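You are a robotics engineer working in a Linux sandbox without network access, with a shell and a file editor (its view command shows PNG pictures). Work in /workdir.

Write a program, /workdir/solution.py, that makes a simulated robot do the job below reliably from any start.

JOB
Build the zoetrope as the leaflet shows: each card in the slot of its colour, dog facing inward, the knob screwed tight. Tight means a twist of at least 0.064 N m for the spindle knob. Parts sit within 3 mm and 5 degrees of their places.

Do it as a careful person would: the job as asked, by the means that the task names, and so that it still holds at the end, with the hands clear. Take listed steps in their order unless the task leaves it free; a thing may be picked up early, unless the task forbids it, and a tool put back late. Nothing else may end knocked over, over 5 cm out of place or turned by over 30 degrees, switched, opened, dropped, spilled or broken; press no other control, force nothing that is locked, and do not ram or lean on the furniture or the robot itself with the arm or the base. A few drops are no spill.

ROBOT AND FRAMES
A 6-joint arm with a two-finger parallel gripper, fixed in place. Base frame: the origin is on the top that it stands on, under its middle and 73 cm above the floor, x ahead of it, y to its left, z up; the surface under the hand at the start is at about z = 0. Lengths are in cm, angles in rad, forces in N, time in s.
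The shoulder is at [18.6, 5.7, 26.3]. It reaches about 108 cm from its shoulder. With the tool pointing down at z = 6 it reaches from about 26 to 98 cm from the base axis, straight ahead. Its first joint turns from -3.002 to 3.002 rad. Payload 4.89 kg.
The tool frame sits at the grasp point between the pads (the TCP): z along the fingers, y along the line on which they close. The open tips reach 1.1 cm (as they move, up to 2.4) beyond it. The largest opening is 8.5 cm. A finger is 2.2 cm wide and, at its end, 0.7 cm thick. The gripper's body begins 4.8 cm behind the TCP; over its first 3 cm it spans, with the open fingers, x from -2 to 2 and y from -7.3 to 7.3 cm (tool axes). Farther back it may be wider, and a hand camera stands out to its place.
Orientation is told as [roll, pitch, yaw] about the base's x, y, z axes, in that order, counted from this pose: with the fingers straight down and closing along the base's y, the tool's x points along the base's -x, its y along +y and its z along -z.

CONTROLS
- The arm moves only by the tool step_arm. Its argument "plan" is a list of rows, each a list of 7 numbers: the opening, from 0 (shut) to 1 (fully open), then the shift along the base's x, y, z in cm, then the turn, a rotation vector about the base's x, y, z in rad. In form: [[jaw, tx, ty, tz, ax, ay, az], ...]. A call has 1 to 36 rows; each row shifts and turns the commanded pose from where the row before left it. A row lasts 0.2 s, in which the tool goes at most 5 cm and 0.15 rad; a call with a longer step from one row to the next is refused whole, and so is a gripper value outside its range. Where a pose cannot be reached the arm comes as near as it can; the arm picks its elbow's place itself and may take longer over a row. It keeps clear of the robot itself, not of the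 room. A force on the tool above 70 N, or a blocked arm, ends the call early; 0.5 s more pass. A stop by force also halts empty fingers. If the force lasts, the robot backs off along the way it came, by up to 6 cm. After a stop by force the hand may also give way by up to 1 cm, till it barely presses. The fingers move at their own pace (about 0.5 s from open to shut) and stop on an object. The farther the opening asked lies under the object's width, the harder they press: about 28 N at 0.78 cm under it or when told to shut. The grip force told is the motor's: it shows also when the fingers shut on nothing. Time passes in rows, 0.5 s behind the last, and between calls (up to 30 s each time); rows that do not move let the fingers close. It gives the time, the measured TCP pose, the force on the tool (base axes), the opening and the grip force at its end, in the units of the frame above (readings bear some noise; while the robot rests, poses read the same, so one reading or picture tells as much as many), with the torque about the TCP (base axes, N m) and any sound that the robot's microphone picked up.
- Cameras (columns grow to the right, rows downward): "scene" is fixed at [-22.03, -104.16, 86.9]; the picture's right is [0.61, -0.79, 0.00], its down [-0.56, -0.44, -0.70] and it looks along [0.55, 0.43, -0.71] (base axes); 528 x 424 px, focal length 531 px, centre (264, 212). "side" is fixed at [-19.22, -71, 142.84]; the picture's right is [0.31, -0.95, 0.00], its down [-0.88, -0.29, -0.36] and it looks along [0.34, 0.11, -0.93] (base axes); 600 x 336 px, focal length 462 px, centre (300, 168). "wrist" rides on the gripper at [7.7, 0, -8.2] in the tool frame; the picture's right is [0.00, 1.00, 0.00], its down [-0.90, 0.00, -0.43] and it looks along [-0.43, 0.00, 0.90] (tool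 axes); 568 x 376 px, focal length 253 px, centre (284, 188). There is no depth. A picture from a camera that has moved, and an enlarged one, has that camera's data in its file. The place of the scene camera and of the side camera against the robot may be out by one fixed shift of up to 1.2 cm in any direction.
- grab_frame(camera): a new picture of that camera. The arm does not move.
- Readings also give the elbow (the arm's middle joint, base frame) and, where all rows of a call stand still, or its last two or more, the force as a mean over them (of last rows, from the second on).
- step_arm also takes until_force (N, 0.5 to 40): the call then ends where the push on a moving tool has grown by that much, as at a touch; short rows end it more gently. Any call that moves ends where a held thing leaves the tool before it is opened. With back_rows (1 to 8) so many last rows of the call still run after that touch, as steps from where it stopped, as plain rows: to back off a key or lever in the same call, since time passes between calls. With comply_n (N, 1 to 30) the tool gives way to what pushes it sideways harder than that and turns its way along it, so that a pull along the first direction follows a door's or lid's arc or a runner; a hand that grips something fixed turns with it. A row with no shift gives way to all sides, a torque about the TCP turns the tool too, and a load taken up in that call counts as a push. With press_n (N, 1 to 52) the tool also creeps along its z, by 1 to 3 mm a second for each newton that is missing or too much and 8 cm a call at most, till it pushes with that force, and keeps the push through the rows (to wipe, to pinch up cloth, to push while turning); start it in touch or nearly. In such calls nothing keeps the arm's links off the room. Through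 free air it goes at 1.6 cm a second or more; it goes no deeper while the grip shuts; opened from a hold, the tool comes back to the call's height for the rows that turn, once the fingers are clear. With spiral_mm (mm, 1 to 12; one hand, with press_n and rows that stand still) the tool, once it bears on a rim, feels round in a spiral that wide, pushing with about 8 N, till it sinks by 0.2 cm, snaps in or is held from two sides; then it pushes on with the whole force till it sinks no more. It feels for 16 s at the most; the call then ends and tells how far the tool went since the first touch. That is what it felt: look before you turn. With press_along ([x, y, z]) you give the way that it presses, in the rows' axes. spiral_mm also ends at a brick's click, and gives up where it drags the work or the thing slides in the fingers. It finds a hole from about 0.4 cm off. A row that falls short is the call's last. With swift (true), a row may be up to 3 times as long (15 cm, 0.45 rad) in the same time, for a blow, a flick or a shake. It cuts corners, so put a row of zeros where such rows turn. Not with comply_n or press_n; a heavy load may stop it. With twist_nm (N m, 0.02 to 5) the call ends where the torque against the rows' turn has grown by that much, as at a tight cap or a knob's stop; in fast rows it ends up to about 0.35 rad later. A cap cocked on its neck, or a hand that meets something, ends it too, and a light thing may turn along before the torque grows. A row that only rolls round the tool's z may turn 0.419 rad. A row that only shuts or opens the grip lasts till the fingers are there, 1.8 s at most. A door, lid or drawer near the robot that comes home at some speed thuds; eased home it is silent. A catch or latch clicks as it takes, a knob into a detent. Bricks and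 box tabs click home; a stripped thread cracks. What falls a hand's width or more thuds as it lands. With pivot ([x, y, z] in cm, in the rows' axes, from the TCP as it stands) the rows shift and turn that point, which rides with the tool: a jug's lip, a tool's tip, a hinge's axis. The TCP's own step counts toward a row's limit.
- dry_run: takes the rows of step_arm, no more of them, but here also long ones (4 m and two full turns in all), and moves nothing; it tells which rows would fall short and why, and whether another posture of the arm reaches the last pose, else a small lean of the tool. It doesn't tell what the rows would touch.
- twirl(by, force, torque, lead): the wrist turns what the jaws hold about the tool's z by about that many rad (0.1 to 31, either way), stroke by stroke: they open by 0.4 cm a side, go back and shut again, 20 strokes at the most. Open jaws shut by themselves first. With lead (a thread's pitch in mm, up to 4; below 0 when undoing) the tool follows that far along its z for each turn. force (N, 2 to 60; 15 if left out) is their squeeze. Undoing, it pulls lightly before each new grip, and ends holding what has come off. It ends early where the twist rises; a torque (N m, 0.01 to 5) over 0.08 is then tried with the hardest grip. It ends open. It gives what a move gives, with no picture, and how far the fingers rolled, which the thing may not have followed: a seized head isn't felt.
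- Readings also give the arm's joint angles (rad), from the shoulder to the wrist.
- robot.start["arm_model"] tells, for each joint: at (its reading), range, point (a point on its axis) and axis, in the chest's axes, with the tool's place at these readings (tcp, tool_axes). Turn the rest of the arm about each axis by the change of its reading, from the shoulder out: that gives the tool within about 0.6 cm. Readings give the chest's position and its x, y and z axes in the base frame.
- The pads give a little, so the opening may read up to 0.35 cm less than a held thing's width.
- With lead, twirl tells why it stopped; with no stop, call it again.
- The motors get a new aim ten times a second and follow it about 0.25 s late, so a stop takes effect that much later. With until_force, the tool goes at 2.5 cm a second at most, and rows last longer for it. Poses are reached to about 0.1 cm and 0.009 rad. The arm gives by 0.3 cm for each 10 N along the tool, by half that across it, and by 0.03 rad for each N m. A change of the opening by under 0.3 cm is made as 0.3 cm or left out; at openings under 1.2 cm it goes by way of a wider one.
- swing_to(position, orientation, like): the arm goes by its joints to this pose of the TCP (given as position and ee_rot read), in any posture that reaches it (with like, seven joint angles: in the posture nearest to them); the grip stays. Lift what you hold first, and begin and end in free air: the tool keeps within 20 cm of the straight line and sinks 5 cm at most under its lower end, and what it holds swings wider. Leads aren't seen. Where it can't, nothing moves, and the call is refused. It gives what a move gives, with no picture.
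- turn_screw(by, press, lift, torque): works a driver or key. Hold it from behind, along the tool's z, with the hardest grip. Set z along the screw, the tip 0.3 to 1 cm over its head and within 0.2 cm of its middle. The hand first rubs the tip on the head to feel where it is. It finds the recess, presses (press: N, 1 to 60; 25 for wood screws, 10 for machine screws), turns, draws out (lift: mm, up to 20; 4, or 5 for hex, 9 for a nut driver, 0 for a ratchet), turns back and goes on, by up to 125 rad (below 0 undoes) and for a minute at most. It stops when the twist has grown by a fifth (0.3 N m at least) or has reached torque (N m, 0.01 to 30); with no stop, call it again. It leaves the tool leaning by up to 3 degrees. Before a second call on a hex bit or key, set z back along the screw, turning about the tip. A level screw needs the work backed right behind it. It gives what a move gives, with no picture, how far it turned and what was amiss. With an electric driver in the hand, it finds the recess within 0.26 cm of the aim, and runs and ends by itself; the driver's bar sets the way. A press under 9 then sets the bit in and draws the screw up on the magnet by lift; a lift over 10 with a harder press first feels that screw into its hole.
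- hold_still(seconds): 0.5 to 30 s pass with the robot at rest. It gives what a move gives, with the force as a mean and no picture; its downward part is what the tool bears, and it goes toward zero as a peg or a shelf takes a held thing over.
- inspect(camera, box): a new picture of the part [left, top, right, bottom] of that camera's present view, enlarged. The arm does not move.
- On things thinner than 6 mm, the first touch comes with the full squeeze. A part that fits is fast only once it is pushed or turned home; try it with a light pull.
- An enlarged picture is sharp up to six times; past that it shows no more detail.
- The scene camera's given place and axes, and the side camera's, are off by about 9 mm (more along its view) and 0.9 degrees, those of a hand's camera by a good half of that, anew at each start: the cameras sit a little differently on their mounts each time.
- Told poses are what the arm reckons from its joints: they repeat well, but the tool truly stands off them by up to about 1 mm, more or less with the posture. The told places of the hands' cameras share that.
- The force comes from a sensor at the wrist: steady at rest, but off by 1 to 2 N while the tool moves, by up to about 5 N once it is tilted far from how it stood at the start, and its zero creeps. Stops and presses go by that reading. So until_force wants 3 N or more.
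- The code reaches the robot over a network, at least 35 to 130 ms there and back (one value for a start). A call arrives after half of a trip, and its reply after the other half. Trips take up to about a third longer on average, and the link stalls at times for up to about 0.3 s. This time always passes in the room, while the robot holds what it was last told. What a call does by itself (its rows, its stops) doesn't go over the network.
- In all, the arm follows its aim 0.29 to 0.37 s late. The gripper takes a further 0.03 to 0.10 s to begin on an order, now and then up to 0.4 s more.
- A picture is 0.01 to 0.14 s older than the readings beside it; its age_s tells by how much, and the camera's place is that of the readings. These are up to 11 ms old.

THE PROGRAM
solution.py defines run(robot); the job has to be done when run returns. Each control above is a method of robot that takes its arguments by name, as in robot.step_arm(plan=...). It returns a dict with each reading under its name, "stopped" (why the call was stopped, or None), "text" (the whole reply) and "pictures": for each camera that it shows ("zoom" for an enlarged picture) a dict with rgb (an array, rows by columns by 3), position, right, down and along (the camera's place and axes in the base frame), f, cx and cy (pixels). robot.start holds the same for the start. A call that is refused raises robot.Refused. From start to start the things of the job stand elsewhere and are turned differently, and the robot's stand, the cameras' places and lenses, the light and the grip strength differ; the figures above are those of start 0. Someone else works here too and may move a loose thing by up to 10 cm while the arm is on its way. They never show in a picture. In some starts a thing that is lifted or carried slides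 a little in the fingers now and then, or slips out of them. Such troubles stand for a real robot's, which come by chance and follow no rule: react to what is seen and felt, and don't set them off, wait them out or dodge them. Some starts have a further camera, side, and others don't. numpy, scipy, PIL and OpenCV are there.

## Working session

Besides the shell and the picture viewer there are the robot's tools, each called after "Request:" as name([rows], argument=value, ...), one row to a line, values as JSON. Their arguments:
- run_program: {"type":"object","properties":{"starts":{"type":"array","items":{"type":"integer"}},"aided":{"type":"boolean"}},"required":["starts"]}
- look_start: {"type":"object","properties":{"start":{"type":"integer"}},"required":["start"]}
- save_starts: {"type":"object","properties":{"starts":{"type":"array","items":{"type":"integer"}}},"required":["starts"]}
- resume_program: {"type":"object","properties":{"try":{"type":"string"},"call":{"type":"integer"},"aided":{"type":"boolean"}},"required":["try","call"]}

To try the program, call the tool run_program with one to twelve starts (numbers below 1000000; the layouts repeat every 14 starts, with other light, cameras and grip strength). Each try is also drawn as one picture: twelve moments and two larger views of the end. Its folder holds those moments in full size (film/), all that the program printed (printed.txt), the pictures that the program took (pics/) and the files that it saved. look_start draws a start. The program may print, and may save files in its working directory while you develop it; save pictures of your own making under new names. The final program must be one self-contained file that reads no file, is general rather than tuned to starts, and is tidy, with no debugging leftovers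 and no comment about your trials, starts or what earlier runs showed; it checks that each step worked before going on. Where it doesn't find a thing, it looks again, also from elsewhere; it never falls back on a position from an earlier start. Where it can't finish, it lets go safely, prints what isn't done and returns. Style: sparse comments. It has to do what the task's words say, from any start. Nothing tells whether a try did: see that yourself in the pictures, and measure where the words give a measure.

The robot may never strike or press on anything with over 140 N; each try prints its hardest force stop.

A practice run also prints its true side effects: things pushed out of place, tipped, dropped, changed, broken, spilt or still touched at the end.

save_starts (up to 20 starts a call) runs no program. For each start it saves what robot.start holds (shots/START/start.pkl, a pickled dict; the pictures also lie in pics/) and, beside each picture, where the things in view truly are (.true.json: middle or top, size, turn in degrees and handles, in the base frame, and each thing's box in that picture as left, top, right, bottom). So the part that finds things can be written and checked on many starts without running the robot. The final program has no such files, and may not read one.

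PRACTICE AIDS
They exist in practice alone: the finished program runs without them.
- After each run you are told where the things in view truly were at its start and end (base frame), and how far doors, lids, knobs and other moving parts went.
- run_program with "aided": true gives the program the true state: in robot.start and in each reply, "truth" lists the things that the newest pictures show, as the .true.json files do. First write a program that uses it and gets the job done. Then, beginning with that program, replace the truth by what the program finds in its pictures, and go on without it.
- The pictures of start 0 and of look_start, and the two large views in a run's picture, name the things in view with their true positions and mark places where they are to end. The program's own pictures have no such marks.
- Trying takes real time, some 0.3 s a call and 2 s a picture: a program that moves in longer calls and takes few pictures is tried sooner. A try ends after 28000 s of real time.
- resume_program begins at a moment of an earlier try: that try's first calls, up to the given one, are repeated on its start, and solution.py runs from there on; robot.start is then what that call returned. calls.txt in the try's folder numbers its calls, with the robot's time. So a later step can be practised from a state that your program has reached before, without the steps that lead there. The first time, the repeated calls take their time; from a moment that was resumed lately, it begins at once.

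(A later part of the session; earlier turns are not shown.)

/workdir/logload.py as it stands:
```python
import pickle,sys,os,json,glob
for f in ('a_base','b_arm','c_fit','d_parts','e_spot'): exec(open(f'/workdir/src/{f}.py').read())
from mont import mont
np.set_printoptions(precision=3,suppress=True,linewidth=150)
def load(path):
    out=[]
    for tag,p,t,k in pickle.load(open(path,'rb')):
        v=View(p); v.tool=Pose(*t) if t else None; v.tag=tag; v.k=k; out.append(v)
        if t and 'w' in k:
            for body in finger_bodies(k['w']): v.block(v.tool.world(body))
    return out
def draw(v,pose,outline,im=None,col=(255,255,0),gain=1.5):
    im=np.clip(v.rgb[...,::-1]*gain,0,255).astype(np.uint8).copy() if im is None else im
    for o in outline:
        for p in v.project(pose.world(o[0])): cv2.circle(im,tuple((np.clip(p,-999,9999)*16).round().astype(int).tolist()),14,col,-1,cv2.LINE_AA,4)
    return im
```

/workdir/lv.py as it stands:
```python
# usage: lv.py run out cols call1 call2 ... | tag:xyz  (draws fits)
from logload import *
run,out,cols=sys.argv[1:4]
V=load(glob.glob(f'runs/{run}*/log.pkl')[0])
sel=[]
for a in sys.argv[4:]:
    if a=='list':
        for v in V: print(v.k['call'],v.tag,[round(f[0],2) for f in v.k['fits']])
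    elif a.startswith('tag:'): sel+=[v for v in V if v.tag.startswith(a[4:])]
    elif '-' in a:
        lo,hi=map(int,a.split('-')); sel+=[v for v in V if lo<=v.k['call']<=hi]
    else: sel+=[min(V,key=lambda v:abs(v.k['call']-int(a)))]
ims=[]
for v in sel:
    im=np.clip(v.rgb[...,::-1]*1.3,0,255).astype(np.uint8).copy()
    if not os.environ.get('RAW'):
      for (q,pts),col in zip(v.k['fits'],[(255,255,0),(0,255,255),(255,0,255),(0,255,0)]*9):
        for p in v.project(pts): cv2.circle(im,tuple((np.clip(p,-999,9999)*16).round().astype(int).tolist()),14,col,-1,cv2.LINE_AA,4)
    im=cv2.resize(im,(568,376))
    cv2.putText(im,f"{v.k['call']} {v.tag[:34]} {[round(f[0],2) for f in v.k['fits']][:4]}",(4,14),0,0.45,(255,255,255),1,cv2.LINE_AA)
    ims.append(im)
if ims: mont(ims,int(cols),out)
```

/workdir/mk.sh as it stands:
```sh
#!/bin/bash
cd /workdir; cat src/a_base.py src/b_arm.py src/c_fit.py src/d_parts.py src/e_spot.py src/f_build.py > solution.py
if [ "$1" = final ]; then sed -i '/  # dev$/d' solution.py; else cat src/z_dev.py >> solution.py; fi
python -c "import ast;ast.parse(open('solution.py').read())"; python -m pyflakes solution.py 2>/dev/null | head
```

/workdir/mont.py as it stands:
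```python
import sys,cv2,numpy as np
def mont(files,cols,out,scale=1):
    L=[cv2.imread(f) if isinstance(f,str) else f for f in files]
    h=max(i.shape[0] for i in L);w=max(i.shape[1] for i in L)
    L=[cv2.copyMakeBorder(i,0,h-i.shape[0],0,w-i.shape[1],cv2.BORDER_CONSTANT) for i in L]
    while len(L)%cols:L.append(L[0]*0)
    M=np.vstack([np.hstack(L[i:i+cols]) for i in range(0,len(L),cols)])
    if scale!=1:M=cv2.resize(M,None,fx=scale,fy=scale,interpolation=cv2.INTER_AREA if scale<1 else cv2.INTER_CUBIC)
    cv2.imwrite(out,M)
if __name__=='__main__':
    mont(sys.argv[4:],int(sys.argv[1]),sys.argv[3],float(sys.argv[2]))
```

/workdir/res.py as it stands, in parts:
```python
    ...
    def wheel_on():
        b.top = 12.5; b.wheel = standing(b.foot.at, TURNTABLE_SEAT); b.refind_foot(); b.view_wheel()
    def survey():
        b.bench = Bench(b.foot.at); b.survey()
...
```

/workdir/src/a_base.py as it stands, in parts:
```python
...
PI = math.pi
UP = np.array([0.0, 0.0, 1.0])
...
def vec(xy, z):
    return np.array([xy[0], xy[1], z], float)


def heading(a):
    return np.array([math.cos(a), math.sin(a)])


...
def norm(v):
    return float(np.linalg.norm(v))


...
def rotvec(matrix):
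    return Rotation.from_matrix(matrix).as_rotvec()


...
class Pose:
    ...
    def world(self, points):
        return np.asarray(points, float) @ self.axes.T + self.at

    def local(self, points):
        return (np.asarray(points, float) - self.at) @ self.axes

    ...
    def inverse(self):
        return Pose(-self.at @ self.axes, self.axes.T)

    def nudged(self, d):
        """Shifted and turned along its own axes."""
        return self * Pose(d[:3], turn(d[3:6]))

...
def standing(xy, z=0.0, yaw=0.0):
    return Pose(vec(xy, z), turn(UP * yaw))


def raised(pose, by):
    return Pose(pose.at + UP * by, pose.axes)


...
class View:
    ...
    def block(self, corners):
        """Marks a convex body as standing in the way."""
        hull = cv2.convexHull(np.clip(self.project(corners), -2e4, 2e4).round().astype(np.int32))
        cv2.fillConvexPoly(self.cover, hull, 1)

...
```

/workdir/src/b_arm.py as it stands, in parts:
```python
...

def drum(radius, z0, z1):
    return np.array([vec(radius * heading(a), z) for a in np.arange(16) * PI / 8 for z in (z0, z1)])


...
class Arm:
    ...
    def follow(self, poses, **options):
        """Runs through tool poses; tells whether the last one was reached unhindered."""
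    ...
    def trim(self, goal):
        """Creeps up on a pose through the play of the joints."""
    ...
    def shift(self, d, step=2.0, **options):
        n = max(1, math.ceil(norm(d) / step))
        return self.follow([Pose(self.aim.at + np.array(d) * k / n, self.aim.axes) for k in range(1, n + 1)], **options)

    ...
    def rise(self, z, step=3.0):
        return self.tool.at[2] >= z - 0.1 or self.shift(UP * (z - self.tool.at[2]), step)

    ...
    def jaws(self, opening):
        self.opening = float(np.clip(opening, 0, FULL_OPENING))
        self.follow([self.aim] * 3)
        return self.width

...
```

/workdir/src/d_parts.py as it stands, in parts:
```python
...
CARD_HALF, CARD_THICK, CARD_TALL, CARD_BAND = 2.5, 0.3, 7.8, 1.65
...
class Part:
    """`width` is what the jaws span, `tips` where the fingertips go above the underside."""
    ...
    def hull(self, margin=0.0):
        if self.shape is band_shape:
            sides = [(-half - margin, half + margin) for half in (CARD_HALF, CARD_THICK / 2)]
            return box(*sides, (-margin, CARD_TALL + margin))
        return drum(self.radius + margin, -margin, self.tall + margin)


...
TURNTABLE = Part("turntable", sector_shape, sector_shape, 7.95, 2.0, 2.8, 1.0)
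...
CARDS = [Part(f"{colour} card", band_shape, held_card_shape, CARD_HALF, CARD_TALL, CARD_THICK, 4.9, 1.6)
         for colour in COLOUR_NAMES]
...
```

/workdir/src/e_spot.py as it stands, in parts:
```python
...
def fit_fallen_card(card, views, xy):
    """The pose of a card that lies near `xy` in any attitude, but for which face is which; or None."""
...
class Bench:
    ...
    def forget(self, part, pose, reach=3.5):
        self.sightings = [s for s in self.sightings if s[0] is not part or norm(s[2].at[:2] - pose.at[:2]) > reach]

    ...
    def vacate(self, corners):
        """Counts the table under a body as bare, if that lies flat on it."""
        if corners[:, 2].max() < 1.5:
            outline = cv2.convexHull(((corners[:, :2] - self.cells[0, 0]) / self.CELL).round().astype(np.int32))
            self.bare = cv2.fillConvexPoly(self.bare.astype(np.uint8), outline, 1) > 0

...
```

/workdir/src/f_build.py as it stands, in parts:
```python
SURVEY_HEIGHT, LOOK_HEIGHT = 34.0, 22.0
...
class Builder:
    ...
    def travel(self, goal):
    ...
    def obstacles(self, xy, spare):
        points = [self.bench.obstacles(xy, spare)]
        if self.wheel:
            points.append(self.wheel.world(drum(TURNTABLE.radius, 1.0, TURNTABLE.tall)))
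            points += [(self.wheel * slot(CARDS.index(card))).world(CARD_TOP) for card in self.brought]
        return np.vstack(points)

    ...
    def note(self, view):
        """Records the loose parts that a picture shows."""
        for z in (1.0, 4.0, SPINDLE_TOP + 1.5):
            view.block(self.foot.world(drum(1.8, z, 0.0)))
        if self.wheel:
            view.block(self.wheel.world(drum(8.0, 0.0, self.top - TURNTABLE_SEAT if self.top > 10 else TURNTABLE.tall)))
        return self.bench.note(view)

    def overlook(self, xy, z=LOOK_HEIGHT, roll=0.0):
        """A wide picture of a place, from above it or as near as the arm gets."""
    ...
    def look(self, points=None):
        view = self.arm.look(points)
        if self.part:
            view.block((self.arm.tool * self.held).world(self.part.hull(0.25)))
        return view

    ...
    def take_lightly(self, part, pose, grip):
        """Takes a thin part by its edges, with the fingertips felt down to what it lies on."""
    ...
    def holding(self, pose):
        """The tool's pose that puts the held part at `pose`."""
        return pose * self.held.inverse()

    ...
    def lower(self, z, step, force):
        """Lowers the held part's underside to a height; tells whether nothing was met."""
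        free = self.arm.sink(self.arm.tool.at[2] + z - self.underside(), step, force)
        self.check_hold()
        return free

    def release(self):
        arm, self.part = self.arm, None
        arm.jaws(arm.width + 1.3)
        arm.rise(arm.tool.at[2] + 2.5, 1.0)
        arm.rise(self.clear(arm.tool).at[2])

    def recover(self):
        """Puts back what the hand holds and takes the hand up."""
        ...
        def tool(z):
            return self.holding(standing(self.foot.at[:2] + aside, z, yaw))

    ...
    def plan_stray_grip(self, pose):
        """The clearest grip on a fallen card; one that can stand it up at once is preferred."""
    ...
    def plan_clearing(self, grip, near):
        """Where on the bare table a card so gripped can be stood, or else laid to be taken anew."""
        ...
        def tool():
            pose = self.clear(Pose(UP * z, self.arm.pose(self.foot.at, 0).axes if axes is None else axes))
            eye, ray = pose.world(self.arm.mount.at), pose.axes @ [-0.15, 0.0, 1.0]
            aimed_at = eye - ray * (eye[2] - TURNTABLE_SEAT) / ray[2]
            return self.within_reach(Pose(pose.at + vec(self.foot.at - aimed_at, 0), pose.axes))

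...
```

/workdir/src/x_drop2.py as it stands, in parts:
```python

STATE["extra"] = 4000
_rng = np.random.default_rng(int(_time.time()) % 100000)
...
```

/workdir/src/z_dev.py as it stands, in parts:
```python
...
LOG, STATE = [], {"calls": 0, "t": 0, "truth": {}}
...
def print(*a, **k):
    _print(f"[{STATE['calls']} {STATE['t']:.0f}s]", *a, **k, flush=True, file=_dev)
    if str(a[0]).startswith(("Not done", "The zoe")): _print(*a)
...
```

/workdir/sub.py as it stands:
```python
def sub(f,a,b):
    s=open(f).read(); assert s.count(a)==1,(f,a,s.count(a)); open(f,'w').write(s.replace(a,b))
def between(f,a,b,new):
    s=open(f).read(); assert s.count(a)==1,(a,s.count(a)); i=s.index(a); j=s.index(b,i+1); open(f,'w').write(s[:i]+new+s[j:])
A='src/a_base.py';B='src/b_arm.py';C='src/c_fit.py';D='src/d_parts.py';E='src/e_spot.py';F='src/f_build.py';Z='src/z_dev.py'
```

```bash
cd /workdir; grep -v -E "level|fit " runs/049_start71/dev.txt | cut -c1-200
```

```text
[2 0s]  > refind_foot
[8 831s]  > survey
[21 848s]  > stand_up orange card
[30 865s]    fallen (array([ 27.25, -58.82,   3.16]), array([-0. ,  0.6,  0.8]))
[31 865s]    edge grip [ 27.02 -57.74   6.47] [-0.03  0.14 -0.99] [0.   1.11 7.21]
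[32 865s]    clearing [ 11.46 -43.41  -0.  ] [0. 0. 1.] (-1.570796326794897, array([0.  , 0.79]))
[32 865s]  > take_lightly orange card [ 27.76 -61.1    0.04] [ 27.02 -57.74   6.47]
[41 883s]    ! ['stopped in row 9: the force on the tool changed by as much as was aske'] [27.07, -57.7, 7.63] F [0.5, 0.2, 0.1] w 6.04
[41 883s] NOTE the fingers met something on the way to the orange card
[41 883s]  > recover
[45 889s]  > stand_up orange card
[54 902s]    fallen (array([ 27.62, -58.8 ,   3.2 ]), array([0.  , 0.58, 0.82]))
[55 902s]    edge grip [ 27.7  -59.17   4.19] [ 0.   -0.02 -1.  ] [0.   0.88 4.49]
[56 902s]    clearing [ 11.46 -43.41  -0.  ] [0. 0. 1.] (-1.5707963267948966, array([-0. ,  0.6]))
[56 902s]  > take_lightly orange card [ 28.1  -61.     0.01] [ 27.7  -59.17   4.19]
[71 934s]    lifted 4.99 17.4
[80 953s]    ! ['stopped in row 15: the force on the tool changed by as much as was ask'] [11.37, -43.95, 4.06] F [0.8, 0.3, -1.1] w 4.99
[80 953s]      lower -0.6 False -0.01 [ 0.8  0.3 -1.1]
[93 972s]    fallen (array([ 11.38, -47.72,   0.18]), array([-0., -1.,  0.]))
[94 972s]    edge grip [ 11.42 -51.03   2.28] [-0.01  0.71 -0.71] [-0.   -2.1   7.21]
[96 972s]    clearing [ 13.26 -43.41   0.  ] [-0. -0.  1.] (-2.0943951023931953, array([-0.39, -0.68]))
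[96 972s]  > take_lightly orange card [ 11.34 -43.82   0.18] [ 11.42 -51.03   2.28]
[106 996s]    ! ['stopped in row 15: the force on the tool changed by as much as was ask'] [11.45, -51.05, 2.13] F [1.0, 1.1, -0.8] w 6.01
[112 1005s]    lifted 4.99 17.2
[121 1026s]    ! ['stopped in row 16: the force on the tool changed by as much as was ask'] [14.37, -41.6, 7.4] F [-1.8, -0.6, -0.1] w 4.99
[121 1026s]      lower -0.6 False -0.01 [-1.8 -0.6 -0.1]
[134 1045s]    fallen (array([ 15.48, -39.64,   0.26]), array([ 0., -1.,  0.]))
[138 1045s]    edge grip [ 14.39 -41.55   2.11] [ 0.  0. -1.] [ 0.   -1.85  1.7 ]
[141 1045s]    clearing [ 42.06 -20.91   0.15] [-0. -1.  0.] (-1.570796326794897, array([-0., -0.]))
[141 1045s]  > take_lightly orange card [ 13.54 -43.03   0.26] [ 14.39 -41.55   2.11]
[147 1063s]    ! ['stopped in row 17: the force on the tool changed by as much as was ask'] [14.36, -41.56, 1.88] F [-0.1, 0.5, -0.2] w 6.01
[153 1072s]    lifted 4.99 17.9
[162 1093s]    ! ['stopped in row 13: the force on the tool changed by as much as was ask'] [42.09, -22.59, 2.12] F [-1.1, 0.5, -0.8] w 4.99
[162 1093s]      lower -0.45 False 0.27 [-1.1  0.5 -0.8]
[174 1109s]    fallen (array([ 42.08, -24.76,   0.23]), array([-0.,  1.,  0.]))
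[175 1109s]    edge grip [ 42.08 -28.07   2.28] [ 0.    0.71 -0.71] [-0.    2.05  7.21]
[177 1109s]    clearing [ 13.26 -43.41   0.  ] [-0.  0.  1.] (-2.094395102393196, array([-0.39, -0.68]))
[177 1109s]  > take_lightly orange card [ 42.09 -20.86   0.23] [ 42.08 -28.07   2.28]
[183 1130s]    ! ['stopped in row 14: the force on the tool changed by as much as was ask'] [42.06, -28.09, 2.16] F [0.7, 0.5, -0.6] w 6.04
[189 1138s]    lifted 4.99 17.7
[195 1155s]    ! ['stopped in row 14: the force on the tool changed by as much as was ask'] [14.37, -41.67, 7.46] F [-1.4, -0.3, 0.0] w 4.99
[195 1155s]      lower -0.6 False 0.13 [-1.4 -0.3  0. ]
[208 1173s]    fallen (array([ 13.29, -43.55,   4.13]), array([0., 0., 1.]))
[208 1173s] NOTE [ 13.29 -43.55   0.23]
[209 1173s]    NOTE picture card [22.9, -46.2, 8.6] 72.0 0
[209 1173s]    NOTE picture card [13.3, -43.5, 3.9] 150.0 1
[209 1173s]    NOTE picture card [27.9, -23.5, 5.5] -80.0 0
[209 1173s]    NOTE picture card [36.2, -71.1, 5.5] -77.0 0
[209 1173s]    NOTE picture card [23.0, -24.4, 5.5] -79.0 0
[209 1173s]    NOTE picture card [34.4, -63.3, 5.5] -77.0 0
[209 1173s]    NOTE picture card [31.3, -72.2, 5.5] -77.0 0
[209 1173s]    NOTE picture card [29.3, -31.4, 5.5] -80.0 0
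```

```bash
cd /workdir && cat > /tmp/ed.py <<'EOF'
from sub import *
sub(B, '''def drum(radius, z0, z1):
    return np.array([vec(radius * heading(a), z) for a in np.arange(16) * PI / 8 for z in (z0, z1)])''',
'''def drum(radius, z0, z1, sides=16):
    return np.array([vec(radius * heading(a), z) for a in np.arange(sides) * 2 * PI / sides for z in (z0, z1)])''')
sub(F, '''self.wheel.world(drum(TURNTABLE.radius, 1.0, TURNTABLE.tall)))''', '''self.wheel.world(drum(TURNTABLE.radius, 1.0, TURNTABLE.tall, 48)))''')
EOF
PYTHONPATH=. python /tmp/ed.py
cat > h_rel.txt <<'EOF'
wheel_on(); survey(); card = CARDS[K]; b.brought = set(CARDS[:K]); STATE["extra"] = 3000
edgewise = Part(card.name, band_shape, None, CARD_HALF, CARD_TALL, 2 * CARD_HALF, CARD_TALL - 2.4)
b.stray = standing(XY); rng = np.random.default_rng(1); n = 0
def tilt(place):
    v = arm.look(place.world(card.hull(1.0)))
    t = min([t for t in STATE["last"] if t["name"] == "picture card"], key=lambda t: norm(t["centre"] - place.world(UP * 3.9)))
    return t["tilt"], np.round(place.local(t["centre"]), 1)
for cycle in range(CYCLES):
    if n >= N: break
    xy = b.stray.world(UP * 3.9)
    views = [b.overlook(xy, LOOK_HEIGHT, roll) for roll in (-2.1, 0.0, 2.1)]
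    for v in views: v.block(b.wheel.world(TURNTABLE.hull()))
    pose = fit_fallen_card(card, views, xy)
    for v in views: b.note(v)
    b.bench.forget(card, pose, 66); b.bench.vacate(pose.world(card.hull(0.8)))
    if pose.world(UP * 3.9)[2] < 0.5: b.tried = []
    grip = b.plan_stray_grip(pose); place = b.plan_clearing(pose.inverse() * grip, xy)
    up = place.axes[2, 2] > 0.5
    try:
        b.take_lightly(edgewise, pose, grip)
        b.travel(raised(b.holding(place), 2.0)); arm.trim(raised(b.holding(place), 1.0))
        b.stray = place
        if not up:
            b.lower(-0.6, 0.08, 3.0); b.release(); continue
        print("NOTE fresh; tool z in card", place.axes.T @ arm.tool.axes[:, 2]); err = (0, 0)
        while n < N:
            kind = KINDS[n % len(KINDS)]; n += 1
            b.lower(-0.6, 0.08, 3.0)
            if "p" in kind: arm.follow([arm.aim] * 6, press_n=1.5, press_along=[0.0, 0.0, -1.0])
            t0 = tilt(place); f = arm.force; b.part = None; w = []
            if "s" in kind:
                for target in 4.94 + 0.02 * np.arange(10):
                    arm.jaws(target - 0.33); arm.jaws(target); w.append((round(float(target), 2), arm.width, arm.reply["finger_force"]))
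                    if arm.reply["finger_force"] < 1.0: break
                w.append(tilt(place)[0])
            arm.jaws(6.3)
            t1 = tilt(place)
            print("NOTE", kind, np.degrees(err), "F", f, t0, t1, "FELL" if t1[0] > 5 else "", w)
            if t1[0] > 5: b.release(); break
            arm.jaws(5.25); arm.jaws(4.8); b.part = edgewise; b.held = arm.tool.inverse() * place
            err = rng.uniform(-1, 1, 2) * np.radians([0.5, 0.7])
            arm.rise(arm.tool.at[2] + 1.0, 0.5); arm.trim(raised(b.holding(place.nudged([0, 0, 0, *err, 0])), 1.0))
    except Trouble as e:
        print("NOTE trouble", e); b.recover()
EOF
python res.py 041_start71 "XY, N, K, CYCLES, KINDS = (27.5, -59.), 8, 1, 5, ['s']
$(cat h_rel.txt)"
```

```text
(no output)
```

Request:
resume_program(try="041_start71", call=624, aided=true)

```text
start 71: the program ran to its end; ended at 1218 s after 236 calls; force stops 0; side effects: none; picture: runs/050_start71/film.png
truly, at the start (base frame, cm): zoetrope foot middle [29.4, -48.2, 4.1], turned -11.0 degrees; picture card middle [24.7, -33.7, 5.5], turned -78.0 degrees; picture card middle [29.5, -64.4, 5.5], turned -77.0 degrees; picture card middle [27.9, -24.9, 5.5], turned -78.0 degrees; picture card middle [36.2, -71.1, 5.5], turned -77.0 degrees; picture card middle [23.0, -25.9, 5.5], turned -78.0 degrees; picture card middle [34.4, -63.3, 5.5], turned -77.0 degrees; picture card middle [31.3, -72.2, 5.5], turned -77.0 degrees; picture card middle [29.6, -32.7, 5.5], turned -78.0 degrees; slotted turntable middle [43.7, -89.9, 1.4], turned -118.0 degrees; rim ring middle [28.8, -7.1, 0.7], turned 178.0 degrees; bearing collar middle [45.5, -57.6, 0.9], turned -47.0 degrees; nylon washer middle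 [18.6, -66.2, 2.3], turned 102.0 degrees; nylon washer middle [19.7, -71.7, 2.3], turned 102.0 degrees; spindle knob middle [15.2, -59.5, 1.2], turned -63.0 degrees; leaflet middle [59.5, -51.0, 13.3], turned -91.0 degrees
truly, at the end (base frame, cm): zoetrope foot middle [29.4, -48.2, 4.1], turned -11.0 degrees; picture card middle [23.0, -46.1, 8.6], turned 72.0 degrees; picture card middle [13.3, -43.4, 0.2], turned -31.0 degrees; picture card middle [27.9, -23.5, 5.5], turned -80.0 degrees; picture card middle [36.2, -71.1, 5.5], turned -77.0 degrees; picture card middle [23.0, -24.4, 5.5], turned -79.0 degrees; picture card middle [34.3, -63.3, 5.5], turned -77.0 degrees; picture card middle [31.3, -72.2, 5.5], turned -77.0 degrees; picture card middle [29.3, -31.4, 5.5], turned -80.0 degrees; slotted turntable middle [29.5, -48.2, 5.5], turned 72.0 degrees; rim ring middle [28.8, -7.1, 0.7], turned 178.0 degrees; nylon washer middle [29.5, -48.2, 7.0], turned -2.0 degrees; spindle knob middle [15.2, -59.5, 1.2], turned -63.0 degrees; card rack middle [26.1, -27.8, 1.5], turned -80.0 degrees; peg block middle [19.2, -69.0, 1.3], turned -78.0 degrees; card rack middle [32.8, -67.7, 1.5], turned -77.0 degrees
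```

```bash
cd /workdir; grep -E "NOTE|edge grip|Error" runs/050_start71/dev.txt | cut -c1-330
```

```text
[31 865s]    edge grip [ 27.38 -59.45   4.01] [-0.03  0.16 -0.99] [ 0.   -1.11  4.31]
[52 910s] NOTE fresh; tool z in card [-0.    0.71 -0.7 ]
[63 925s] NOTE s [0. 0.] F [ 0.5 -0.2 -1. ] (1, array([ 0.1, -0.2,  3.9])) (20, array([ 0.1, -1.6,  3.7])) FELL [(4.94, 4.99, 1.3), (4.96, 4.99, 1.0), (4.98, 4.99, 0.0), 12]
[76 943s]    edge grip [ 11.4  -51.31   2.28] [ 0.01  0.71 -0.71] [ 0.   -2.11  7.21]
[97 987s] NOTE fresh; tool z in card [ 0.    0.71 -0.71]
[106 998s] NOTE s [0. 0.] F [-1.3 -0.8  0.2] (0, array([0. , 0. , 3.9])) (90, array([ 0. , -4.4,  0.2])) FELL [(4.94, 4.99, 2.0), (4.96, 4.99, 0.0), 90]
[122 1016s]    edge grip [ 16.83 -37.22   2.36] [-0.18 -0.31 -0.93] [-0.   -2.06  6.67]
[158 1084s]    edge grip [ 11.58 -46.25   2.28] [ 0.36  0.61 -0.71] [0.   1.99 7.21]
[182 1132s] NOTE fresh; tool z in card [-0.   -0.7  -0.71]
[191 1143s] NOTE s [0. 0.] F [-2.2  0.7  0.3] (0, array([ 0. , -0.1,  3.9])) (90, array([0.1, 4.2, 0.2])) FELL [(4.94, 4.99, 2.0), (4.96, 4.99, 0.1), 90]
[207 1160s]    edge grip [ 16.79 -37.35   2.36] [-0.18 -0.31 -0.93] [-0.   -2.25  6.67]
```

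```bash
cd /workdir && python lv.py 050 /tmp/a.png 2 list | grep tilt; RAW=1 python lv.py 050 /tmp/a.png 3 tag:tilt; sed -n '/^6[78][0-9] /p;/^6[0-9] /p;/^5[0-9] /p' runs/050_start71/calls.txt | head -40 | cut -c1-200
```

```text
54 tilt/run/<module>/_run_code []
61 tilt/run/<module>/_run_code []
63 tilt/run/<module>/_run_code []
99 tilt/run/<module>/_run_code []
104 tilt/run/<module>/_run_code []
106 tilt/run/<module>/_run_code []
184 tilt/run/<module>/_run_code []
189 tilt/run/<module>/_run_code []
191 tilt/run/<module>/_run_code []
50 48.1 s grab_frame
51 48.4 s dry_run
52 51.8 s step_arm
53 51.9 s grab_frame
54 52.1 s dry_run
55 55.4 s step_arm
56 55.4 s grab_frame
57 55.7 s dry_run
58 59.1 s step_arm
59 59.2 s grab_frame
60 59.4 s grab_frame
61 59.5 s grab_frame
62 59.8 s dry_run
63 64.4 s step_arm
64 64.5 s grab_frame
65 64.8 s dry_run
66 67.0 s step_arm
67 69.9 s step_arm
68 70.0 s inspect
69 71.3 s step_arm
670 894.9 s step_arm
671 897.2 s step_arm
672 900.0 s step_arm
673 906.5 s step_arm
674 907.5 s step_arm
675 908.6 s step_arm
676 909.6 s step_arm
677 913.7 s step_arm
678 913.7 s inspect
679 915.0 s step_arm
680 916.8 s step_arm
681 918.1 s step_arm
682 919.9 s step_arm
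683 921.9 s step_arm
684 923.8 s step_arm
685 923.9 s inspect
686 925.3 s step_arm
687 925.4 s inspect
688 926.9 s step_arm
689 928.1 s step_arm
```

View /tmp/a.png

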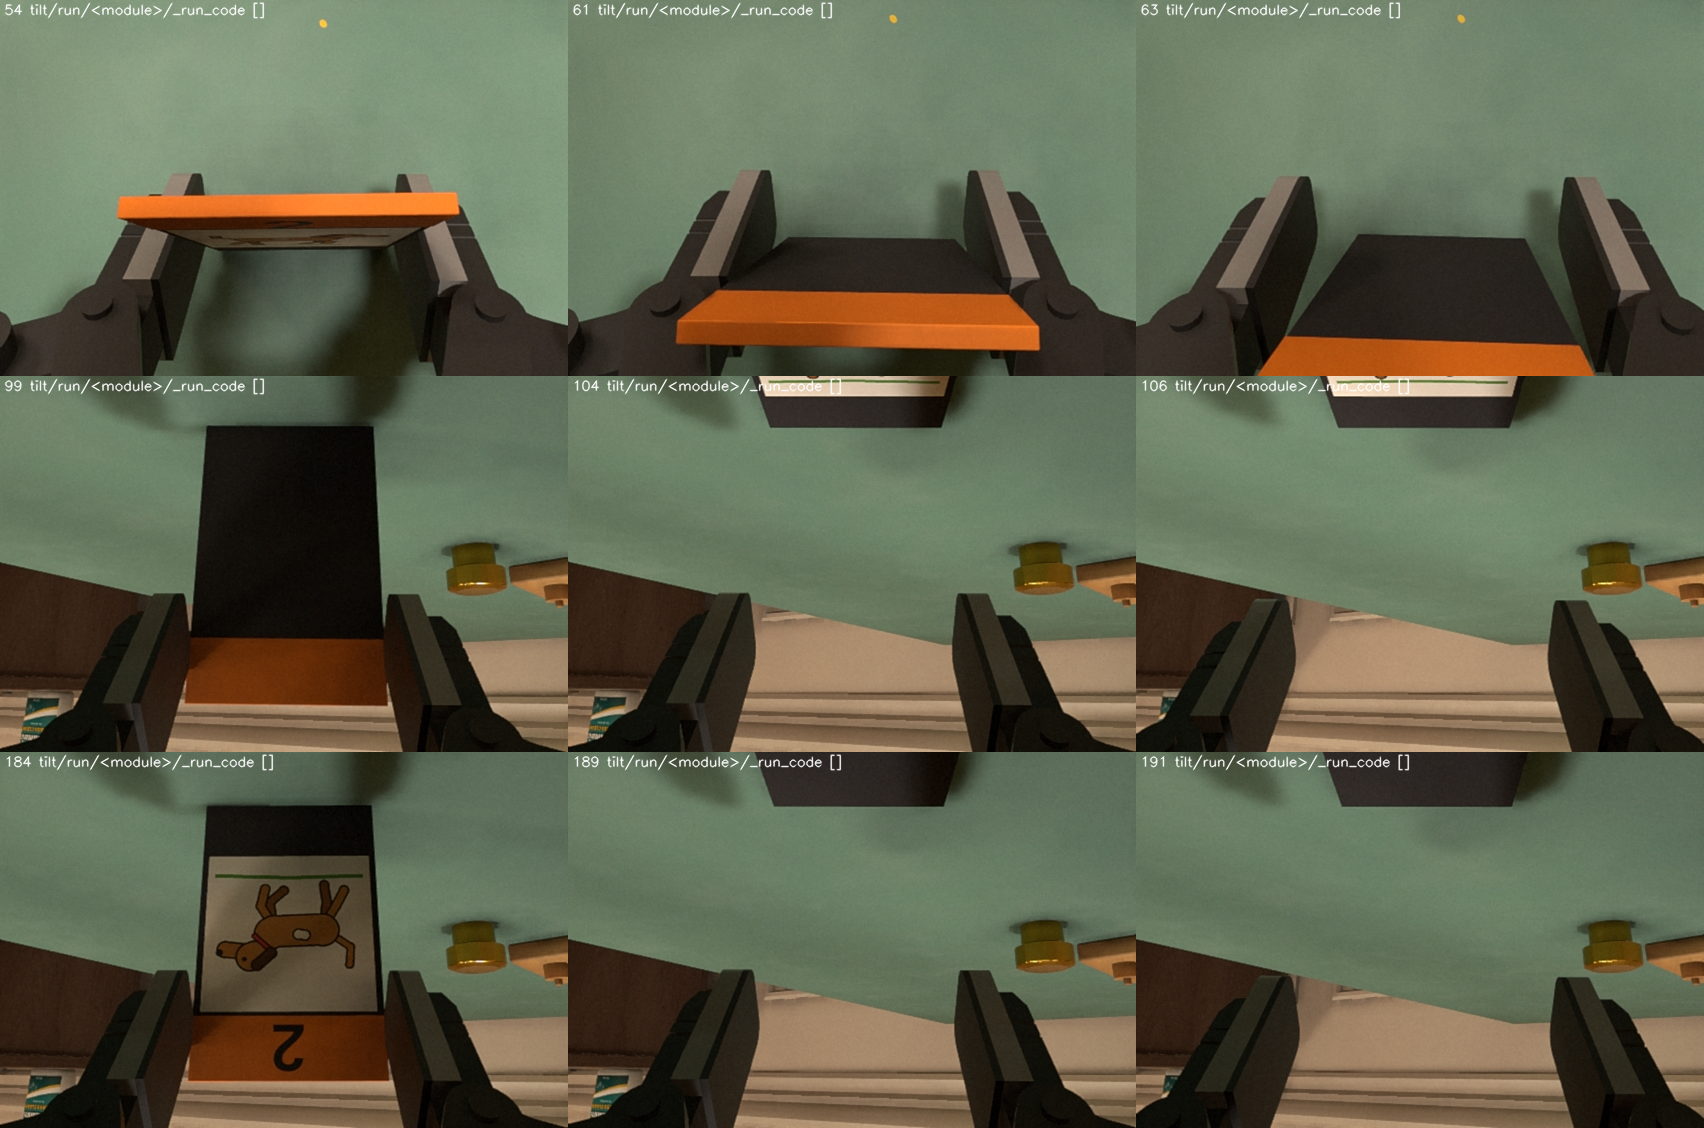

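```bash
cd /workdir && cat > /tmp/t.py <<'EOF'
from logload import *
for run in ('050_start71','048_start100'):
    V=[v for v in load(f'runs/{run}/log.pkl') if v.tag.startswith('tilt')]
    prev=None
    for v in V:
        if prev is not None and v.k['call']-prev.k['call']<9:
            d=prev.tool.inverse()*v.tool
            h=v.tool.axes[:,2]*[1,1,0]; h/=norm(h)
            m=v.tool.at-prev.tool.at
            print(run,prev.k['call'],v.k['call'],'fwd %.3f up %.3f'%(m@h,m[2]),np.degrees(rotvec(d.axes)),v.k['w'])
        prev=v
EOF
PYTHONPATH=. python /tmp/t.py
```

```text
Traceback (most recent call last):
  File "/tmp/t.py", line 1, in <module>
    from logload import *
  File "/workdir/logload.py", line 2, in <module>
    for f in ('a_base','b_arm','c_fit','d_parts','e_spot'): exec(open(f'/workdir/src/{f}.py').read())
                                                            ~~~~^^^^^^^^^^^^^^^^^^^^^^^^^^^^^^^^^^^^^
  File "<string>", line 6, in <module>
ModuleNotFoundError: No module named 'cv2'
```

```bash
cd /workdir && PYTHONPATH=.:$PYTHONPATH python /tmp/t.py
```

```text
050_start71 54 61 fwd -0.000 up 0.020 [ 0.198 -0.4    0.204] 4.99
050_start71 61 63 fwd 0.000 up 0.000 [0. 0. 0.] 6.28
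050_start71 99 104 fwd -0.009 up -0.010 [ 0.057 -0.     0.   ] 4.99
050_start71 104 106 fwd -0.009 up 0.000 [0. 0. 0.] 6.32
050_start71 184 189 fwd -0.014 up -0.010 [0. 0. 0.] 4.99
050_start71 189 191 fwd 0.000 up -0.010 [0. 0. 0.] 6.32
048_start100 88 90 fwd 0.000 up -0.010 [ 0.     0.115 -0.001] 6.34
048_start100 90 92 fwd 0.000 up 0.000 [0. 0. 0.] 6.34
048_start100 201 205 fwd -0.078 up -0.010 [ 0.081 -0.     0.081] 6.34
048_start100 205 207 fwd 0.000 up 0.000 [0. 0. 0.] 6.34
048_start100 319 321 fwd -0.004 up -0.110 [-0.    -0.115 -0.   ] 6.34
048_start100 321 323 fwd 0.000 up 0.000 [0. 0. 0.] 6.34
048_start100 323 330 fwd 0.001 up 0.010 [ 0.553  0.11  -0.647] 5.0
048_start100 330 334 fwd 0.005 up 0.000 [ 0.115  0.    -0.   ] 6.34
048_start100 334 336 fwd 0.000 up 0.000 [0. 0. 0.] 6.34
048_start100 347 349 fwd 0.000 up 0.000 [ 0.     0.115 -0.004] 6.34
048_start100 349 351 fwd 0.000 up 0.000 [0. 0. 0.] 6.34
048_start100 422 426 fwd 0.000 up 0.010 [-0.074  0.516  0.041] 6.34
048_start100 426 428 fwd 0.000 up 0.000 [0. 0. 0.] 6.34
```

```bash
cd /workdir && python - <<'EOF'
s=open('h_rel.txt').read()
a=s.index('            if "p" in kind'); b=s.index('            t1 = tilt(place)')
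s=s[:a]+'''            if kind[0] == "p": arm.follow([arm.aim] * 8, press_n=float(kind[1]), press_along=[0.0, 0.0, -1.0])
            if kind[0] == "h": arm.shift(UP * 0.15)
            t0 = tilt(place); f = arm.force; b.part = None; w = []
            if "s" in kind:
                arm.jaws(4.6); tilt(place); arm.jaws(4.97); w.append((arm.width, arm.reply["finger_force"], tilt(place)[0]))
            if "d" in kind:
                arm.opening = 6.3; arm.follow([raised(arm.aim, -0.1 * k) for k in range(1, 5)])
            arm.jaws(6.3)
'''+s[b:]
s=s.replace('np.radians([0.5, 0.7])','np.radians([0.3, 0.5])').replace('STATE["extra"] = 3000','STATE["extra"] = 4000')
open('h_rel.txt','w').write(s)
EOF
python res.py 041_start71 "XY, N, K, CYCLES, KINDS = (27.5, -59.), 40, 1, 44, ['p3', 'p8', 'p2s', 'h', 'p2d']
$(cat h_rel.txt)"
```

```text
(no output)
```

Request:
resume_program(try="041_start71", call=624, aided=true)

```text
start 71: the program ran to its end; ended at 3533 s after 1640 calls; force stops 0; side effects: zoe card orange is still touched; picture: runs/051_start71/film.png
truly, at the start (base frame, cm): zoetrope foot middle [29.4, -48.2, 4.1], turned -11.0 degrees; picture card middle [24.7, -33.7, 5.5], turned -78.0 degrees; picture card middle [29.5, -64.4, 5.5], turned -77.0 degrees; picture card middle [27.9, -24.9, 5.5], turned -78.0 degrees; picture card middle [36.2, -71.1, 5.5], turned -77.0 degrees; picture card middle [23.0, -25.9, 5.5], turned -78.0 degrees; picture card middle [34.4, -63.3, 5.5], turned -77.0 degrees; picture card middle [31.3, -72.2, 5.5], turned -77.0 degrees; picture card middle [29.6, -32.7, 5.5], turned -78.0 degrees; slotted turntable middle [43.7, -89.9, 1.4], turned -118.0 degrees; rim ring middle [28.8, -7.1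, 0.7], turned 178.0 degrees; bearing collar middle [45.5, -57.6, 0.9], turned -47.0 degrees; nylon washer middle [18.6, -66.2, 2.3], turned 102.0 degrees; nylon washer middle [19.7, -71.7, 2.3], turned 102.0 degrees; spindle knob middle [15.2, -59.5, 1.2], turned -63.0 degrees; leaflet middle [59.5, -51.0, 13.3], turned -91.0 degrees
truly, at the end (base frame, cm): zoetrope foot middle [29.4, -48.2, 4.1], turned -11.0 degrees; picture card middle [23.0, -46.1, 8.6], turned 72.0 degrees; picture card middle [13.3, -43.3, 4.9], turned -30.0 degrees; picture card middle [36.2, -71.1, 5.5], turned -77.0 degrees; picture card middle [34.4, -63.3, 5.5], turned -77.0 degrees; picture card middle [31.3, -72.2, 5.5], turned -77.0 degrees; picture card middle [29.3, -31.4, 5.5], turned -80.0 degrees; slotted turntable middle [29.5, -48.2, 5.5], turned 72.0 degrees; rim ring middle [28.8, -7.1, 0.7], turned 178.0 degrees; nylon washer middle [29.5, -48.2, 7.0], turned -2.0 degrees; spindle knob middle [15.2, -59.5, 1.2], turned -63.0 degrees; card rack middle [26.1, -27.8, 1.5], turned -80.0 degrees; peg block middle [19.2, -69.0, 1.3], turned -78.0 degrees; card rack middle [32.8, -67.7, 1.5], turned -77.0 degrees
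```

```bash
cd /workdir; grep -E "NOTE|Error" runs/051_start71/dev.txt | sed 's/array//g; s/  */ /g' | cut -c1-170
```

```text
[55 913s] NOTE fresh; tool z in card [ 0. 0.7 -0.71]
[60 920s] NOTE p3 [0. 0.] F [0.5 0.6 2.6] (1, ([ 0. , -0.2, 3.9])) (1, ([ 0. , -0.1, 3.9])) []
[71 935s] NOTE p8 [0.01 0.45] F [0.6 2. 9. ] (0, ([ 0.1, -0.1, 3.9])) (0, ([ 0. , -0.1, 3.9])) []
[86 953s] NOTE p2s [-0.21 0.45] F [-0.2 0.3 2.3] (0, ([ 0.1, -0.1, 3.9])) (23, ([ 0.1, -1.7, 3.7])) FELL [(4.99, 0.1, 3)]
[121 1016s] NOTE fresh; tool z in card [ 0. -0.71 -0.71]
[126 1022s] NOTE h [0. 0.] F [-2. -0.3 -0.5] (0, ([-0. , -0.1, 4. ])) (90, ([-0. , 4.3, 0.2])) FELL []
[198 1150s] NOTE fresh; tool z in card [ 0. 0.71 -0.71]
[204 1158s] NOTE p2d [0. 0.] F [-2.8 0.1 2.4] (0, ([0. , 0.1, 3.9])) (0, ([0. , 0.1, 3.9])) []
[218 1176s] NOTE p3 [-0.11 -0.08] F [-2. 0.4 2.3] (0, ([-0. , 0.2, 3.9])) (1, ([-0. , 0.2, 3.9])) []
[232 1193s] NOTE p8 [ 0.2 -0.09] F [-0.5 -0.3 10.8] (0, ([-0. , 0.2, 3.9])) (90, ([-0. , -4.2, 0.2])) FELL []
[307 1322s] NOTE fresh; tool z in card [ 0. -0.71 -0.7 ]
[316 1332s] NOTE p2s [0. 0.] F [-1.1 -0.1 2. ] (1, ([-0. , -0.1, 3.9])) (90, ([-0. , -4.5, 0.2])) FELL [(4.99, 0.0, 90)]
[353 1396s] NOTE fresh; tool z in card [ 0.01 0.71 -0.71]
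[358 1402s] NOTE h [0. 0.] F [-1.8 0.3 -0.5] (0, ([-0., -0., 4.])) (90, ([-0.1, -4.3, 0.2])) FELL []
[427 1518s] NOTE trouble it slipped out of the fingers
[433 1524s] NOTE after orange card | picture card [15.4, -35.2, 0.2] 90
[467 1582s] NOTE fresh; tool z in card [ 0.01 -0.7 -0.71]
[473 1590s] NOTE p2d [0. 0.] F [2. 0.9 2.2] (0, ([-0. , -0. , 3.9])) (0, ([-0. , -0. , 3.9])) []
[483 1604s] NOTE p3 [ 0.03 -0.47] F [1. 1.2 2.6] (0, ([0.1, 0. , 3.9])) (0, ([0.1, 0. , 3.9])) []
[492 1617s] NOTE p8 [0.15 0.04] F [1.3 1.9 6.7] (1, ([0. , 0.1, 3.9])) (1, ([0.1, 0. , 3.9])) []
[509 1637s] NOTE p2s [-0.1 0.29] F [0.8 0.3 2.5] (0, ([0.1, 0. , 3.9])) (90, ([ 0.2, -4.3, 0.2])) FELL [(4.99, 0.1, 90)]
[587 1773s] NOTE fresh; tool z in card [-0. -0.71 -0.71]
[592 1779s] NOTE h [0. 0.] F [-2. -1.1 -1.2] (1, ([ 0. , -0.2, 4. ])) (0, ([ 0. , -0.2, 3.9])) []
[603 1794s] NOTE p2d [-0.12 -0.05] F [-1.3 -0.4 2.9] (0, ([-0. , -0.1, 3.9])) (90, ([-0. , 4.3, 0.2])) FELL []
[676 1922s] NOTE fresh; tool z in card [-0.01 -0.7 -0.71]
[681 1930s] NOTE p3 [0. 0.] F [-1.3 -0.1 5.5] (0, ([0. , 0. , 3.9])) (90, ([ 0. , -4.4, 0.2])) FELL []
[718 1994s] NOTE fresh; tool z in card [ 0. 0.71 -0.7 ]
[723 2002s] NOTE p8 [0. 0.] F [-2.7 -0.2 7.3] (0, ([-0. , -0. , 3.9])) (0, ([-0. , -0. , 3.9])) []
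[741 2024s] NOTE p2s [-0.22 -0.1 ] F [-2.7 0.9 2. ] (0, ([-0.1, 0. , 3.9])) (1, ([-0.1, -0.1, 3.9])) [(4.99, 0.1, 1)]
[755 2040s] NOTE h [-0.18 -0.24] F [-2.2 0. -0.7] (1, ([-0., -0., 4.])) (1, ([ 0. , -0.1, 3.9])) []
[770 2059s] NOTE p2d [ 0.15 -0.22] F [-2.7 -0.9 2.5] (1, ([-0.1, 0. , 3.9])) (90, ([-0.1, -4.3, 0.2])) FELL []
[839 2183s] NOTE fresh; tool z in card [ 0. 0.71 -0.71]
[844 2190s] NOTE p3 [0. 0.] F [-3.3 0.6 2.3] (0, ([-0.1, 0. , 3.9])) (90, ([-0. , 4.4, 0.2])) FELL []
[883 2257s] NOTE fresh; tool z in card [-0.01 0.71 -0.7 ]
[888 2265s] NOTE p8 [0. 0.] F [-3.1 0.1 7.4] (0, ([-0.1, 0. , 3.9])) (90, ([-0.1, -4.3, 0.2])) FELL []
[969 2402s] NOTE fresh; tool z in card [ 0. 0.7 -0.71]
[978 2413s] NOTE p2s [0. 0.] F [-1.6 -0.2 1. ] (0, ([0.1, 0. , 3.9])) (90, ([0.1, 4.3, 0.2])) FELL [(4.99, 0.0, 90)]
[1017 2480s] NOTE fresh; tool z in card [ 0.01 0.71 -0.71]
[1022 2486s] NOTE h [0. 0.] F [-2.4 -0.6 -1.1] (0, ([-0.1, 0. , 4. ])) (90, ([-0.1, 4.3, 0.2])) FELL []
[1061 2553s] NOTE fresh; tool z in card [-0. 0.7 -0.71]
[1067 2561s] NOTE p2d [0. 0.] F [-2.5 -0.3 1.4] (0, ([-0.1, 0. , 3.9])) (90, ([-0.1, 4.4, 0.2])) FELL []
[1097 2618s] NOTE fresh; tool z in card [ 0. -0.71 -0.71]
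[1102 2626s] NOTE p3 [0. 0.] F [-2.3 0.6 3.1] (0, ([-0.1, -0. , 3.9])) (90, ([-0.1, 4.4, 0.2])) FELL []
[1167 2746s] NOTE fresh; tool z in card [-0. 0.71 -0.71]
[1172 2754s] NOTE p8 [0. 0.] F [-3.7 -0.3 8.7] (0, ([0. , 0.1, 3.9])) (90, ([-0. , 4.4, 0.2])) FELL []
[1207 2817s] NOTE fresh; tool z in card [-0. 0.71 -0.71]
[1216 2827s] NOTE p2s [0. 0.] F [-1.9 -0.7 1.2] (0, ([-0. , -0. , 3.9])) (90, ([-0. , -4. , 0.2])) FELL [(4.99, 0.0, 90)]
[1290 2957s] NOTE fresh; tool z in card [ 0. -0.71 -0.7 ]
[1295 2963s] NOTE h [0. 0.] F [-2.6 -0.1 -2.4] (0, ([ 0.1, -0. , 4. ])) (90, ([ 0.1, -4.4, 0.2])) FELL []
[1329 3025s] NOTE fresh; tool z in card [-0. 0.71 -0.71]
[1335 3033s] NOTE p2d [0. 0.] F [-2.9 0.3 0.7] (0, ([0.1, 0. , 3.9])) (90, ([0.1, 4.3, 0.2])) FELL []
[1369 3095s] NOTE fresh; tool z in card [-0. -0.71 -0.71]
[1374 3103s] NOTE p3 [0. 0.] F [-2.8 -0.3 2.6] (0, ([-0. , 0.1, 3.9])) (90, ([-0. , -4.3, 0.2])) FELL []
[1412 3168s] NOTE fresh; tool z in card [-0. 0.71 -0.71]
[1417 3176s] NOTE p8 [0. 0.] F [-3.5 -0.3 6.3] (0, ([-0. , -0. , 3.9])) (2, ([-0. , 0.2, 3.9])) []
[1423 3186s] NOTE trouble it slipped out of the fingers
[1430 3194s] NOTE after orange card | picture card [10.4, -47.8, 0.2] 90
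[1466 3256s] NOTE fresh; tool z in card [ 0.01 0.71 -0.7 ]
[1471 3262s] NOTE h [0. 0.] F [-3. -0.2 -2.1] (0, ([0. , 0.1, 4. ])) (0, ([0. , 0.1, 3.9])) []
[1486 3282s] NOTE p2d [0.28 0.22] F [-2.1 0. 1.2] (0, ([0.1, 0. , 3.9])) (2, ([0. , 0.1, 3.9])) []
[1491 3291s] NOTE trouble it slipped out of the fingers
[1498 3299s] NOTE after orange card | picture card [11.1, -47.3, 0.2] 90
[1534 3362s] NOTE fresh; tool z in card [-0. 0.71 -0.7 ]
[1539 3370s] NOTE p8 [0. 0.] F [-3.5 -1.4 5.3] (0, ([0.1, 0. , 3.9])) (1, ([0. , 0.1, 3.9])) []
[1541 3372s] NOTE trouble it slipped out of the fingers
[1572 3431s] NOTE fresh; tool z in card [-0. -0.71 -0.71]
[1581 3441s] NOTE p2s [0. 0.] F [-2.2 -0.2 1.4] (1, ([0. , 0. , 3.9])) (90, ([ 0.1, -4.3, 0.2])) FELL [(4.99, 0.0, 90)]
[1620 3508s] NOTE fresh; tool z in card [ 0. 0.71 -0.7 ]
[1625 3514s] NOTE h [0. 0.] F [-2.7 -0.5 -2.1] (0, ([0.1, 0. , 4. ])) (1, ([0.1, 0. , 3.9])) []
[1635 3527s] NOTE p2d [-0.2 0.47] F [-2.8 -0.1 2.1] (0, ([ 0. , -0.1, 3.9])) (1, ([-0.1, -0.2, 3.9])) []
```

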